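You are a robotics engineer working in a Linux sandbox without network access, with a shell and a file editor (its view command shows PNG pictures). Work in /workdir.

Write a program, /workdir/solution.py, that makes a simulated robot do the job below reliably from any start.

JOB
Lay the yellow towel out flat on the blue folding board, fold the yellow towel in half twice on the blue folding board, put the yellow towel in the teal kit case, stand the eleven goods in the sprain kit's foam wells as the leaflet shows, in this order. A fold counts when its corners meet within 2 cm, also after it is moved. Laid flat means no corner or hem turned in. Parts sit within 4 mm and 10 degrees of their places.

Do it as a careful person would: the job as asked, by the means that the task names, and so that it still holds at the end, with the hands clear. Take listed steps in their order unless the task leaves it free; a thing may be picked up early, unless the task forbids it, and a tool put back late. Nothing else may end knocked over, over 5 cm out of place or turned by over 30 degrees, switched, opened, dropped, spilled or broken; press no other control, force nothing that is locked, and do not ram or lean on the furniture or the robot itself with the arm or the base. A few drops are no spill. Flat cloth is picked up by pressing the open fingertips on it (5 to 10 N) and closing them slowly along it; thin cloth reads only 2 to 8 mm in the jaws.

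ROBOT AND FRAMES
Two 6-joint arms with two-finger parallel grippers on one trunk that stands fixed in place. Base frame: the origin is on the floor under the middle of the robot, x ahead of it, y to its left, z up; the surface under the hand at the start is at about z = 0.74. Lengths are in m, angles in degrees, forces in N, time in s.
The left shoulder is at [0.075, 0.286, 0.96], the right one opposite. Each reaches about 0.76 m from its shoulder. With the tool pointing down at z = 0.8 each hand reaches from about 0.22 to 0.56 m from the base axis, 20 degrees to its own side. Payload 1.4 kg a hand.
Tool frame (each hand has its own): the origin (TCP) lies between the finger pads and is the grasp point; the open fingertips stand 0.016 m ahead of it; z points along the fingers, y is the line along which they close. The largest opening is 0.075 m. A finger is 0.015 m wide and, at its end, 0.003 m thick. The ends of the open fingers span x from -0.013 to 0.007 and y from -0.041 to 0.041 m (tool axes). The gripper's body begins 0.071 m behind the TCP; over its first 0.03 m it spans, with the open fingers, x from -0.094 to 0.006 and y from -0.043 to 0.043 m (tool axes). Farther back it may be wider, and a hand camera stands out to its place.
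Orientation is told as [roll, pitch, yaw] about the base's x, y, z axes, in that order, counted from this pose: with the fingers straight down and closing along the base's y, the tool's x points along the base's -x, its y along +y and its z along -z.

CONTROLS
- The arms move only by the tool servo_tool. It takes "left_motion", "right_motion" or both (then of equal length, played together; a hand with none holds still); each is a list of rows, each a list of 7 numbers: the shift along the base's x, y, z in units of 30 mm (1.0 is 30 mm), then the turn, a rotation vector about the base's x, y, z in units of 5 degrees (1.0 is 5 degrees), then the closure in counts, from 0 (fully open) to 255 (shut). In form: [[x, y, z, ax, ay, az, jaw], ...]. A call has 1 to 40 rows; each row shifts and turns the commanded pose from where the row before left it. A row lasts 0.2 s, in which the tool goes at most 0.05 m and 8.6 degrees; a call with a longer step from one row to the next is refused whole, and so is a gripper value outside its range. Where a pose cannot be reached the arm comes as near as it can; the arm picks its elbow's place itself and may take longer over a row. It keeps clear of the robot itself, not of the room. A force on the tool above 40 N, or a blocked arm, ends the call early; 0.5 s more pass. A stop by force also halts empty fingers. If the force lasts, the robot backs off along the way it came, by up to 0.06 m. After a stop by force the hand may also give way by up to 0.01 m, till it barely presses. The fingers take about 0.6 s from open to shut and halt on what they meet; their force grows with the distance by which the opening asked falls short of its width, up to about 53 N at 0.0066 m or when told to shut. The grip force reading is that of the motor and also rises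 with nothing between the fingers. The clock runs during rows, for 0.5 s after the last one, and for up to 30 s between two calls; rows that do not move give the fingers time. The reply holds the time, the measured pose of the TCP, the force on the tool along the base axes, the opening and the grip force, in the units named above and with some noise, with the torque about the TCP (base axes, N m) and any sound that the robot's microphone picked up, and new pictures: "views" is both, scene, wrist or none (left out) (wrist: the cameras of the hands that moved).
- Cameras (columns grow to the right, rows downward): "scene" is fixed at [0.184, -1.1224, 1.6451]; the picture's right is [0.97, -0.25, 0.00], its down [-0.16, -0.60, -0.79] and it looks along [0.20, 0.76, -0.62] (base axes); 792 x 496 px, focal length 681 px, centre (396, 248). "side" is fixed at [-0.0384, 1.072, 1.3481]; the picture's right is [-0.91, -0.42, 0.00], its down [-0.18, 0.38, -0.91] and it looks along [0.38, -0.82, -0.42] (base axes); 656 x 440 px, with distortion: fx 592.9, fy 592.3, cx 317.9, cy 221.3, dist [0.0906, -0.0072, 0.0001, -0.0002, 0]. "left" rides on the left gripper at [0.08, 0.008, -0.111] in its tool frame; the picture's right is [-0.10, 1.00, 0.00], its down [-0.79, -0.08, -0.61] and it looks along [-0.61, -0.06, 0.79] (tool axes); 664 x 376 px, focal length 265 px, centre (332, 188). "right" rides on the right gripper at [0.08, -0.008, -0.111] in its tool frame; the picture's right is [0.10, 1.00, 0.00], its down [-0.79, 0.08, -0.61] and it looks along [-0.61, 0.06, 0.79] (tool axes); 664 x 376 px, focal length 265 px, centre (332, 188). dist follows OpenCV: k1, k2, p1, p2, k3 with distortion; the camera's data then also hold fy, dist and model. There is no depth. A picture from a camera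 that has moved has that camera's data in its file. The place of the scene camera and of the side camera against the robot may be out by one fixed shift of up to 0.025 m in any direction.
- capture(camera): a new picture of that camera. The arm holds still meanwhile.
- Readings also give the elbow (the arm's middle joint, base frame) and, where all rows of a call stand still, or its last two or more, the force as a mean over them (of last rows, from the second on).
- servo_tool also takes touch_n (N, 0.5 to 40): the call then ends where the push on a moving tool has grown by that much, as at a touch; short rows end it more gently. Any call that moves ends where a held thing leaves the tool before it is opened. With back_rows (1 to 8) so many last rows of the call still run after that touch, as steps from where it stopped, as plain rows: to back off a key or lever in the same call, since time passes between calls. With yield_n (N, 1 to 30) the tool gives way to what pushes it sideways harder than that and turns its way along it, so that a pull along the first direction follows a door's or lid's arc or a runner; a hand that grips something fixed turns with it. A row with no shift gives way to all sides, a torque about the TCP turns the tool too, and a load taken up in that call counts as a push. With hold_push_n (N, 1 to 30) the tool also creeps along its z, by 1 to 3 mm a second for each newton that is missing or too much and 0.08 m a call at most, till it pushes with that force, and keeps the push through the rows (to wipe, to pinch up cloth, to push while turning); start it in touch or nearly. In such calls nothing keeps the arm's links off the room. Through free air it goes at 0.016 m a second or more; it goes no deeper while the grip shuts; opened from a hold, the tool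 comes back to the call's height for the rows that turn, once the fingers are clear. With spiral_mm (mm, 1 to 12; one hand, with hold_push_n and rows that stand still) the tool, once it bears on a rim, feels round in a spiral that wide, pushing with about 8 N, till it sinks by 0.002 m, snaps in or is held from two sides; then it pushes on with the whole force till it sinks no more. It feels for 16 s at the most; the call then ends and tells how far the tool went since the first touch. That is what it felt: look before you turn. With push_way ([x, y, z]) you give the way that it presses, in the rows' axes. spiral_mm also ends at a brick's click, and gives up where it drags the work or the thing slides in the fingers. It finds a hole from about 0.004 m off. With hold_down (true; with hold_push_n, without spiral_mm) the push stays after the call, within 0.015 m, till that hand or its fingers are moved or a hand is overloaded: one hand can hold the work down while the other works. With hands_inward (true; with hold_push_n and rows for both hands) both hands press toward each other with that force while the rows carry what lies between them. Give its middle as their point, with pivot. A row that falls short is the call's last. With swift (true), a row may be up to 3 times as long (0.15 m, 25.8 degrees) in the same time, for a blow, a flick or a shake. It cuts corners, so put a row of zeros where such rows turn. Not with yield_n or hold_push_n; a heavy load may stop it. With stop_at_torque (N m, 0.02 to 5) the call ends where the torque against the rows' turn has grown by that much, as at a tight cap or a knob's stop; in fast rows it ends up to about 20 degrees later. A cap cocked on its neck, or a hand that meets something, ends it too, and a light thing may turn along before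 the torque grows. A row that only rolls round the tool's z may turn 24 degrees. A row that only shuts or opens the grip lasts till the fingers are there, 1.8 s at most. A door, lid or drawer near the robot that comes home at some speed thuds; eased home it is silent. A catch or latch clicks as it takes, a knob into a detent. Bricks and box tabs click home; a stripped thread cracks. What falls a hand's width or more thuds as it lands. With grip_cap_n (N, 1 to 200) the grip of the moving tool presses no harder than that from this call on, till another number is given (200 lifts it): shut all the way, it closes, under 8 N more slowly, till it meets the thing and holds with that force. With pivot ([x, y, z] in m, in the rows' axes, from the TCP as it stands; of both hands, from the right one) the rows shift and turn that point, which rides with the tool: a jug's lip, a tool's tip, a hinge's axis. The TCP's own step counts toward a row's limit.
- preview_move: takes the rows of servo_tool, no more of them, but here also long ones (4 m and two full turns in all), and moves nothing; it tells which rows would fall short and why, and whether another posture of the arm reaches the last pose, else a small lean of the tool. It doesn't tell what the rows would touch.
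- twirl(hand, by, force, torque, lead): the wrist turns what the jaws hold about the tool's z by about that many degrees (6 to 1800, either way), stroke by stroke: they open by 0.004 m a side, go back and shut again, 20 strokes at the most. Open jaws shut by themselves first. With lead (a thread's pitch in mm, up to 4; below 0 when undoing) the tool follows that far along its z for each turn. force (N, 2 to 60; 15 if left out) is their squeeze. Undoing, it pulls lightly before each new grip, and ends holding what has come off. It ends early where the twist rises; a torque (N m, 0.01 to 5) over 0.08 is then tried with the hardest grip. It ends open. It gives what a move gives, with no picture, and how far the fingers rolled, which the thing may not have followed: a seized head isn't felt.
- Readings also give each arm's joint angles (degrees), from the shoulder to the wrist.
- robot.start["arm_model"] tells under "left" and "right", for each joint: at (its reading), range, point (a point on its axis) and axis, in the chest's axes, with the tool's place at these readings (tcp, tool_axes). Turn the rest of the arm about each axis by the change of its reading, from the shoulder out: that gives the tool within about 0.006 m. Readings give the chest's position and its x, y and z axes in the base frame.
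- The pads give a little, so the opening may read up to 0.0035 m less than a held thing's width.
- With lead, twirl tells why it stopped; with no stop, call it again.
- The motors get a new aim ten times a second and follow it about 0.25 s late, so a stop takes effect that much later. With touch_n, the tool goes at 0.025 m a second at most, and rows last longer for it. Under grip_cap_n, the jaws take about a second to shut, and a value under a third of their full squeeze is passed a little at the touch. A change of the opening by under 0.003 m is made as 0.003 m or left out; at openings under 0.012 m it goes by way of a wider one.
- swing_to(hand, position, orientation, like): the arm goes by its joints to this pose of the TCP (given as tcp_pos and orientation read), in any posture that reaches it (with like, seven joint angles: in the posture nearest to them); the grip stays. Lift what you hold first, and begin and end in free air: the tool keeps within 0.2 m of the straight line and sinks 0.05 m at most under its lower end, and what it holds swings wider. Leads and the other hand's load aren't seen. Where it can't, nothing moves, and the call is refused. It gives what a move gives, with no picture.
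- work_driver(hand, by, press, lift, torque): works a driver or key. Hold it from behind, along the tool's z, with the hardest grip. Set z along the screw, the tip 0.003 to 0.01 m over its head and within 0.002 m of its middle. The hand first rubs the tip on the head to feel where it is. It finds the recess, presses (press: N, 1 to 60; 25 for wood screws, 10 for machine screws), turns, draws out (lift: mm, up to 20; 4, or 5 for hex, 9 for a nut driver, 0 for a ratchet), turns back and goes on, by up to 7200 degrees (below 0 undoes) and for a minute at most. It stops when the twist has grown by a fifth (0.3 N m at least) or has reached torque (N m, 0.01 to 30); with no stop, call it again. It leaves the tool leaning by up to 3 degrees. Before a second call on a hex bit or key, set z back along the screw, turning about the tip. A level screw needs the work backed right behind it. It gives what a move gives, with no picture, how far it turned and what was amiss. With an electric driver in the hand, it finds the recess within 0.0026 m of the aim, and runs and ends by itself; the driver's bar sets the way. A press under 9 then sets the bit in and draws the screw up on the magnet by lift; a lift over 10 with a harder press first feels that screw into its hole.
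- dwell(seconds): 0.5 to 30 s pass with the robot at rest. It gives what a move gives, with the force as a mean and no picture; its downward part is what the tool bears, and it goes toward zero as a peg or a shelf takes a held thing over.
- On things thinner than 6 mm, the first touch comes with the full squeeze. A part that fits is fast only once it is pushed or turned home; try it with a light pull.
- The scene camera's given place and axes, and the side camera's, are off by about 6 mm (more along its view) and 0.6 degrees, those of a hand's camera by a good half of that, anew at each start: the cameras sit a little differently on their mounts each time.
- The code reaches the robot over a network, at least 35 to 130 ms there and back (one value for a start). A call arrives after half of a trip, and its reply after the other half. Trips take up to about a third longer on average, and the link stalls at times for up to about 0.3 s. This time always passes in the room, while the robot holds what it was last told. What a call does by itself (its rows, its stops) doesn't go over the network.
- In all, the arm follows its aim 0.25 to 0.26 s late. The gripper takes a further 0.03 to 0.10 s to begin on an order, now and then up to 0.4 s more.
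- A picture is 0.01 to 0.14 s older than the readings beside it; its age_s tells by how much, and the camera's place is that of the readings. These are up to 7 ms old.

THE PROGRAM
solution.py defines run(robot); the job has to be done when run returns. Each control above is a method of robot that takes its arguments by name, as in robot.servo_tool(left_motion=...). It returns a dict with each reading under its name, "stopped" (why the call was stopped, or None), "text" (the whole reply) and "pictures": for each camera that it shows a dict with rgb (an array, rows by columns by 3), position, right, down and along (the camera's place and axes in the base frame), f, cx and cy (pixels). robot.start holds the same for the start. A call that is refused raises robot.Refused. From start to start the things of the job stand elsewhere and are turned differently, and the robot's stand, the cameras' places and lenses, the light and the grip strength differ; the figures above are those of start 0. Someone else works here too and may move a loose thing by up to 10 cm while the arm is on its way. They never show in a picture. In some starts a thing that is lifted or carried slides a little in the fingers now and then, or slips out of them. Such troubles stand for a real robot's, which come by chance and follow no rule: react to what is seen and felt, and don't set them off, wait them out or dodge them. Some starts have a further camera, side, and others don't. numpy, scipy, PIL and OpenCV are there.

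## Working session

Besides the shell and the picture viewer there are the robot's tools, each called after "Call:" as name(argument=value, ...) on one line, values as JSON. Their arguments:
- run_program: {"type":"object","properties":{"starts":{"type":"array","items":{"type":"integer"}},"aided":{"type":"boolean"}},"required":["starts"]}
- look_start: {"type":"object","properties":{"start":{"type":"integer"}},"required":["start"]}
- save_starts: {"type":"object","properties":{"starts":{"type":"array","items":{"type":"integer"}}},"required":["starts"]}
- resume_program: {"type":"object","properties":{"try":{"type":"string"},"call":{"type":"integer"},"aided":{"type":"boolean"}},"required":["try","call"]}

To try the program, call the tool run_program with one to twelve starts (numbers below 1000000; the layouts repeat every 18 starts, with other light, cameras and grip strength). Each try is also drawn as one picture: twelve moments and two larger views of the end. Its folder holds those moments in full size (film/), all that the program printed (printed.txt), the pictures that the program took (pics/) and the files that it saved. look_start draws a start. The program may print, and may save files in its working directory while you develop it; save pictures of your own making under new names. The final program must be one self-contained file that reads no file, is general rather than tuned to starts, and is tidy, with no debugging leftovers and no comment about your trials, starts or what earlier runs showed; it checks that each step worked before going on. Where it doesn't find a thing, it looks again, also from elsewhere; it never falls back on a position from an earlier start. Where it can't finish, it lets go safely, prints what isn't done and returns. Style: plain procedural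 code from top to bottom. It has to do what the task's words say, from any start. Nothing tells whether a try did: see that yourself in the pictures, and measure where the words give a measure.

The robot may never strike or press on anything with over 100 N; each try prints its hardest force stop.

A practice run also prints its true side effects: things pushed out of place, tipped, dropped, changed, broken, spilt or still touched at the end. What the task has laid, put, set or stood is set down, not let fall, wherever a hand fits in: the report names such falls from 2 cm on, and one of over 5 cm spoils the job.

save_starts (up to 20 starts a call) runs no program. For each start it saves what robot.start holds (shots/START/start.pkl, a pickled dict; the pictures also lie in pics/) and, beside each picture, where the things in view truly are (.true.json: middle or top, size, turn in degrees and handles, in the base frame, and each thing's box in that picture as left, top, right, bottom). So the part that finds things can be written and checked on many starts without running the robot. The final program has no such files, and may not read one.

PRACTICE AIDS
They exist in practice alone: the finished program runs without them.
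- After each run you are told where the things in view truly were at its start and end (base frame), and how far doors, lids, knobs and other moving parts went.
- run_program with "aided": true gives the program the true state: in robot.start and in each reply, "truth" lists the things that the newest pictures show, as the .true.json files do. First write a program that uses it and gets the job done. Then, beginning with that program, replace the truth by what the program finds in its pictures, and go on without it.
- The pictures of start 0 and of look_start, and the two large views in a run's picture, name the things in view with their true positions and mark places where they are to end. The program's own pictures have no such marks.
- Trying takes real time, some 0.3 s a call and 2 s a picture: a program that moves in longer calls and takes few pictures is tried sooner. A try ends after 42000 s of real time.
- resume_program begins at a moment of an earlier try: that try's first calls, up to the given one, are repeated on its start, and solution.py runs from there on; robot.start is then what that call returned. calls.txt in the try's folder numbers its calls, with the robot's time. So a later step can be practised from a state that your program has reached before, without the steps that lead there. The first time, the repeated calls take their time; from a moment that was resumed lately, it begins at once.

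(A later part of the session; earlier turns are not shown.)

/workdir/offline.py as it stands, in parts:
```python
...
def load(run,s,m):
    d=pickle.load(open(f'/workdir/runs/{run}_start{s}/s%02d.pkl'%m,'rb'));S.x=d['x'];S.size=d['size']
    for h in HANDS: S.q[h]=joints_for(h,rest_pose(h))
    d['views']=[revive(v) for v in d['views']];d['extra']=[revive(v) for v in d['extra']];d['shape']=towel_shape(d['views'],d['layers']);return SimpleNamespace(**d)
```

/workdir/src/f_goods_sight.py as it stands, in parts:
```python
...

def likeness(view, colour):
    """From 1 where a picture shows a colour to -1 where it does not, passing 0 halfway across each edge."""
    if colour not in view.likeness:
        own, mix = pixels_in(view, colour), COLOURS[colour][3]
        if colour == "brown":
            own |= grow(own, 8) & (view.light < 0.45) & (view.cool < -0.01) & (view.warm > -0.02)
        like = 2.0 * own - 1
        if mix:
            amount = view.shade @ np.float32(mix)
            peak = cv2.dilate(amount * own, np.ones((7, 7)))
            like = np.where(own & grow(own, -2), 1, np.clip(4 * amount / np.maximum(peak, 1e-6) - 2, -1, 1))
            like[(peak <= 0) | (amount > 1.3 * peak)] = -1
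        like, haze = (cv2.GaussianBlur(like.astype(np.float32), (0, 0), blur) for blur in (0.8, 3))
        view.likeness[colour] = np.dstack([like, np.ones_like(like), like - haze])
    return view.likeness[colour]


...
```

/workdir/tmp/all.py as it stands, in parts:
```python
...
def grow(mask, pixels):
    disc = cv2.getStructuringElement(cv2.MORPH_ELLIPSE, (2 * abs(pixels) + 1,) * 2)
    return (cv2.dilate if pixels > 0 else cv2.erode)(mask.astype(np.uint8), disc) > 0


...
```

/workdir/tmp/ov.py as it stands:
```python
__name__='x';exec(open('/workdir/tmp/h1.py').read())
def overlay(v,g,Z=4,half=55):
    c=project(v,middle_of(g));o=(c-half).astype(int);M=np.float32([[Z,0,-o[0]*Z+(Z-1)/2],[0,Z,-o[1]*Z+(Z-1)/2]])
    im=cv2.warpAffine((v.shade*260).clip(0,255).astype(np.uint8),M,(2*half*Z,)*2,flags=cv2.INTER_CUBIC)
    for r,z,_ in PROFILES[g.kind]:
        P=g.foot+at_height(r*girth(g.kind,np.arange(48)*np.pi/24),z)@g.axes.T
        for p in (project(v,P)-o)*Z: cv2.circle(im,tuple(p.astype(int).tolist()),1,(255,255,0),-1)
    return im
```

View /workdir/tmp/a.png

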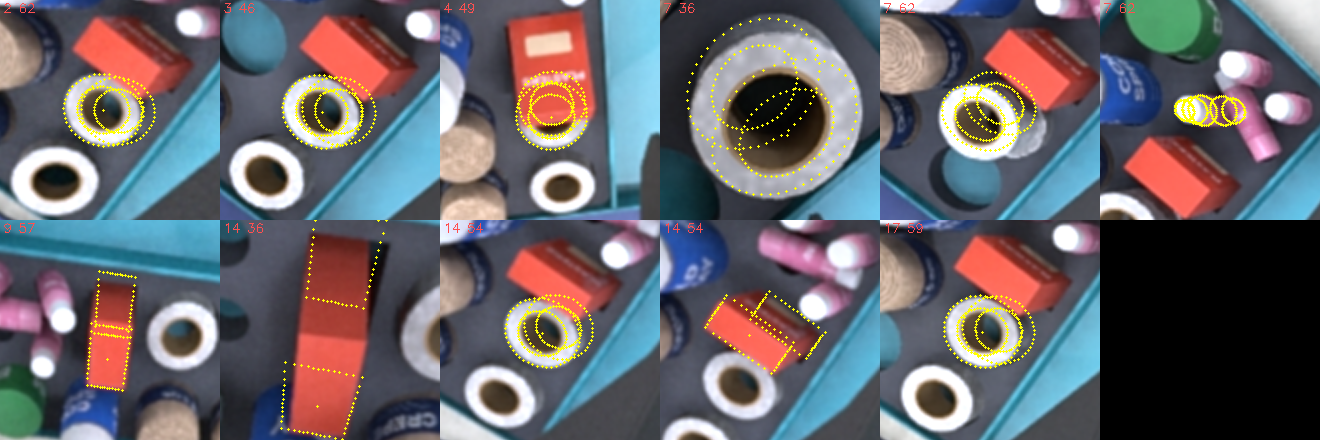

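```bash
cd /workdir && python3 - <<'E'
s=open('/workdir/src/f_goods_sight.py').read()
s=s.replace("""            own |= grow(own, 8) & (view.light < 0.45) & (view.cool < -0.01) & (view.warm > -0.02)
""","""            own = hulls_of(own | grow(own, 8) & (view.light < 0.45) & (view.cool < -0.01) & (view.warm > -0.02))
""")
s=s.replace('''def likeness(view, colour):''','''def hulls_of(mask):
    filled = mask.astype(np.uint8)
    for outline in cv2.findContours(filled, cv2.RETR_EXTERNAL, cv2.CHAIN_APPROX_SIMPLE)[0]:
        cv2.fillConvexPoly(filled, cv2.convexHull(outline), 1)
    return filled > 0


def likeness(view, colour):''')
open('/workdir/src/f_goods_sight.py','w').write(s)
E
python3 tmp/h4.py | grep roll & python3 tmp/h1.py | grep roll; wait; cat tmp/b2.py; python3 -c "
import pickle;B=pickle.load(open('/workdir/tmp/B.pkl','rb'));print(len(B));print([tuple(round(float(x),3) for x in b) for b in B if b[4]==0])"
```

```text
roll 36 kin [1.  0.6 0.8] [1.5 1.4 1.1] fit [-0.5 -0.2  0.6] [1.3 0.5 1.3] ray [-0.7 -0.2  0.5] [1.8 0.5 0.6] tilt -2.9 3.3 match [0.36 0.74] 0.05
roll 4 27 [ 2.1 -0.8  0.8] [-1.6 -0.3  3.3] [-3.2 -0.3  1.8] -5.6 0 0.72
roll 6 36 [0.1 1.1 0.3] [-2.6 -0.2  2. ] [-3.2 -0.2  0.8] -7.6 1 0.74
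roll 6 38 [ 1.1 -2.2  1.1] [-8.1 -2.2  8.2] [-10.8  -2.2   4.3] -14.9 1 0.68
roll 6 40 [-0.3  1.5 -0.4] [-8.5 -1.1  8.4] [-11.3  -1.1   4.1] -17.1 1 0.71
roll 7 32 [ 1.4  2.9 -6.2] [ 2.7  1.8 -4.3] [5.2 1.8 0.8] 3.1 6 0.36
roll 7 34 [-0.5  0.1  1.9] [-1.2  1.   0.8] [-1.1  1.  -0.8] -0.3 6 0.63
roll 10 25 [1.1 5.6 4.2] [-2.2  0.7  2.2] [-2.8  0.7  1.3] -7.2 1 0.74
roll 14 24 [5.5 1.7 0.5] [-3.1  0.3  3. ] [-4.1  0.3  1.5] -7.4 1 0.52
roll 17 22 [ 2.5 -0.2  2.7] [-0.5 -0.6  2. ] [-1.4 -0.6  1.5] -6.1 0 0.68
roll 17 25 [0.3 0.5 0. ] [-1.2 -0.7  2.2] [-2.1 -0.7  1.4] -7.3 0 0.68
roll 17 28 [ 1.9 -1.9  1.1] [ 4.3 -1.5 -0.8] [ 4.2 -1.5  0.5] -5.3 1 0.67
roll 17 31 [-0.1 -0.1  0.3] [ 1.8 -1.  -0.4] [ 1.8 -1.   0.1] -6.7 0 0.66
roll 17 33 [0.8 1.1 0.6] [ 2.2 -0.9 -0.3] [ 2.1 -0.9  0.3] -6.4 0 0.67
BAD  0 29 after roll 0 (19, [1.0, 1.0, 6.0]) tilt 25 top 3.5 z 4.8 match 0.89 0.27 shown 0.99
BAD  0 47 final roll 0 (19, [1.0, 1.0, 6.0]) tilt 13 top 7.4 z 9.1 match 0.7 0.56 shown 0.9
BAD  2 31 after roll 0 (28, [-0.0, -1.0, 8.0]) tilt 27 top 1.8 z 10.2 match 0.81 0.64 shown 1.0
BAD  2 62 final roll 0 (28, [-0.0, -1.0, 8.0]) tilt 29 top 2.5 z 12.0 match 0.79 0.68 shown 1.0
  ok 4 49 final roll 0 (0, [1.0, -2.0, -0.0]) tilt 11 top 2.9 z 1.4 match 0.51 0.44 shown 0.77
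BAD  6 34 after roll 0 (22, [-1.0, 0.0, 8.0]) tilt 22 top 3.6 z 9.0 match 0.83 0.66 shown 1.0
BAD  6 42 after roll 1 (22, [-1.0, -1.0, 8.0]) tilt 22 top 2.9 z 8.8 match 0.84 0.66 shown 0.97
BAD  6 62 final roll 0 (22, [-1.0, 0.0, 8.0]) tilt 22 top 6.5 z 9.2 match 0.78 0.71 shown 0.99
BAD  6 62 final roll 0 (22, [-1.0, -1.0, 8.0]) tilt 19 top 5.7 z 5.4 match 0.74 0.67 shown 0.83
BAD  7 27 after roll 0 None tilt 3 top 1.7 z 1.4 match -0.33 -0.35 shown 1.0
  ok 7 36 after roll 0 (0, [-1.0, -1.0, -0.0]) tilt 22 top 3.0 z 21.1 match 0.84 0.71 shown 1.0
BAD  7 62 final roll 0 None tilt 7 top 5.2 z -2.3 match -0.88 -0.94 shown 0.99
  ok 7 62 final roll 0 (0, [-2.0, -1.0, -0.0]) tilt 12 top 12.3 z 3.3 match 0.64 0.7 shown 0.92
  ok 14 54 final roll 0 (0, [-1.0, -3.0, -0.0]) tilt 10 top 2.7 z 0.7 match 0.77 0.77 shown 0.79
BAD  16 28 after roll 1 (0, [-12.0, -12.0, 14.0]) tilt 16 top 18.5 z 3.7 match 0.71 0.68 shown 0.99
BAD  16 46 final roll 0 (39, [-5.0, -2.0, 10.0]) tilt 31 top 6.0 z 2.9 match 0.26 -0.1 shown 0.83
roll [ 1.  4. 10. 22.] [ 0.1  1.4  2.9 12.3] [ 0.5  1.9  4.1 21.1] [0.51 0.77 0.83 0.84] [0.44 0.79 0.84 0.86]
import sys;sys.path.insert(0,'/workdir')
from lib import *
from dev import *
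V={}
for s in (3,8,0,15):
    class R: start=start(s)
    set_up(R);V[s]=begin_calibration(R.start['pictures'])[0]
def tri(obs,flip=()):
    f=lambda p:np.concatenate([project(V[s],p*[1,-1 if s in flip else 1,1])-uv for s,uv in obs.items()]);r=least_squares(f,[.1,-.4,.85]);print(r.x,r.fun.round(1))
tri({3:(135,277),0:(272,399),15:(685,334)},(15,))
tri({3:(141,307),0:(273,424),15:(688,365)},(15,))
tri({3:(97,206),0:(100,422),15:(778,262)},(15,))
# leaflet foot corners
for s,uv in ((3,(396,485)),(0,(562,305)),(15,(366,463))): print(s,on_level(V[s],np.array(uv,float),.74),S.x[BOARD])
87
[(0.0, -40.0, 0.78, 0.16, 0.0), (0.0, -20.0, 0.76, 0.16, 0.0), (0.0, -20.0, 0.78, 0.172, 0.0), (0.0, -20.0, 0.83, 0.178, 0.0), (0.0, -20.0, 0.88, 0.166, 0.0), (0.0, 0.0, 0.76, 0.202, 0.0), (0.0, 0.0, 0.78, 0.196, 0.0), (0.0, 0.0, 0.83, 0.226, 0.0), (0.0, 0.0, 0.88, 0.214, 0.0), (0.0, 20.0, 0.76, 0.302, 0.0), (0.0, 20.0, 0.78, 0.295, 0.0), (0.0, 20.0, 0.83, 0.25, 0.0), (0.0, 20.0, 0.88, 0.265, 0.0), (45.0, -40.0, 0.76, 0.19, 0.0), (45.0, -40.0, 0.78, 0.196, 0.0), (45.0, -40.0, 0.83, 0.202, 0.0), (45.0, -20.0, 0.76, 0.202, 0.0), (45.0, -20.0, 0.78, 0.202, 0.0), (45.0, -20.0, 0.83, 0.202, 0.0), (45.0, -20.0, 0.88, 0.154, 0.0), (45.0, 0.0, 0.76, 0.214, 0.0), (45.0, 0.0, 0.78, 0.214, 0.0), (45.0, 0.0, 0.83, 0.202, 0.0), (45.0, 0.0, 0.88, 0.166, 0.0), (45.0, 20.0, 0.76, 0.265, 0.0), (45.0, 20.0, 0.78, 0.258, 0.0), (45.0, 20.0, 0.83, 0.213, 0.0), (45.0, 20.0, 0.88, 0.183, 0.0), (90.0, -40.0, 0.76, 0.226, 0.0), (90.0, -40.0, 0.78, 0.226, 0.0), (90.0, -40.0, 0.83, 0.226, 0.0), (90.0, -20.0, 0.76, 0.226, 0.0), (90.0, -20.0, 0.78, 0.226, 0.0), (90.0, -20.0, 0.83, 0.226, 0.0), (90.0, -20.0, 0.88, 0.172, 0.0), (90.0, 0.0, 0.76, 0.226, 0.0), (90.0, 0.0, 0.78, 0.226, 0.0), (90.0, 0.0, 0.83, 0.214, 0.0), (90.0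, 0.0, 0.88, 0.184, 0.0), (90.0, 20.0, 0.76, 0.228, 0.0), (90.0, 20.0, 0.78, 0.228, 0.0), (90.0, 20.0, 0.83, 0.22, 0.0), (90.0, 20.0, 0.88, 0.19, 0.0), (-45.0, -40.0, 0.76, 0.19, 0.0), (-45.0, -40.0, 0.78, 0.196, 0.0), (-45.0, -40.0, 0.83, 0.202, 0.0), (-45.0, -20.0, 0.76, 0.202, 0.0), (-45.0, -20.0, 0.78, 0.202, 0.0), (-45.0, -20.0, 0.83, 0.202, 0.0), (-45.0, -20.0, 0.88, 0.154, 0.0), (-45.0, 0.0, 0.76, 0.214, 0.0), (-45.0, 0.0, 0.78, 0.214, 0.0), (-45.0, 0.0, 0.83, 0.202, 0.0), (-45.0, 0.0, 0.88, 0.178, 0.0), (-45.0, 20.0, 0.76, 0.273, 0.0), (-45.0, 20.0, 0.78, 0.265, 0.0), (-45.0, 20.0, 0.83, 0.213, 0.0), (-45.0, 20.0, 0.88, 0.19, 0.0), (-90.0, -40.0, 0.76, 0.226, 0.0), (-90.0, -40.0, 0.78, 0.226, 0.0), (-90.0, -40.0, 0.83, 0.226, 0.0), (-90.0, -40.0, 0.88, 0.184, 0.0), (-90.0, -20.0, 0.76, 0.226, 0.0), (-90.0, -20.0, 0.78, 0.226, 0.0), (-90.0, -20.0, 0.83, 0.226, 0.0), (-90.0, -20.0, 0.88, 0.19, 0.0), (-90.0, 0.0, 0.76, 0.226, 0.0), (-90.0, 0.0, 0.78, 0.226, 0.0), (-90.0, 0.0, 0.83, 0.214, 0.0), (-90.0, 0.0, 0.88, 0.19, 0.0), (-90.0, 20.0, 0.76, 0.228, 0.0), (-90.0, 20.0, 0.78, 0.228, 0.0), (-90.0, 20.0, 0.83, 0.22, 0.0), (-90.0, 20.0, 0.88, 0.19, 0.0)]
```

```bash
cd /workdir && ls && wc -l src/*.py
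```

```text
__pycache__
brief.py
calls.py
dev.py
devlib.py
fake.py
gl.py
gooddev.py
harness.py
joints.py
lib.py
maps.py
offline.py
pics
runs
shots
solution.py
src
start0
tb.py
tile.py
tmp
towdev.py
viz.py
  251 src/a_core.py
  443 src/b_sight.py
  325 src/c_move.py
  124 src/d_cloth_sight.py
  405 src/e_towel.py
  245 src/f_goods_sight.py
  139 src/g_goods.py
 1932 total
```

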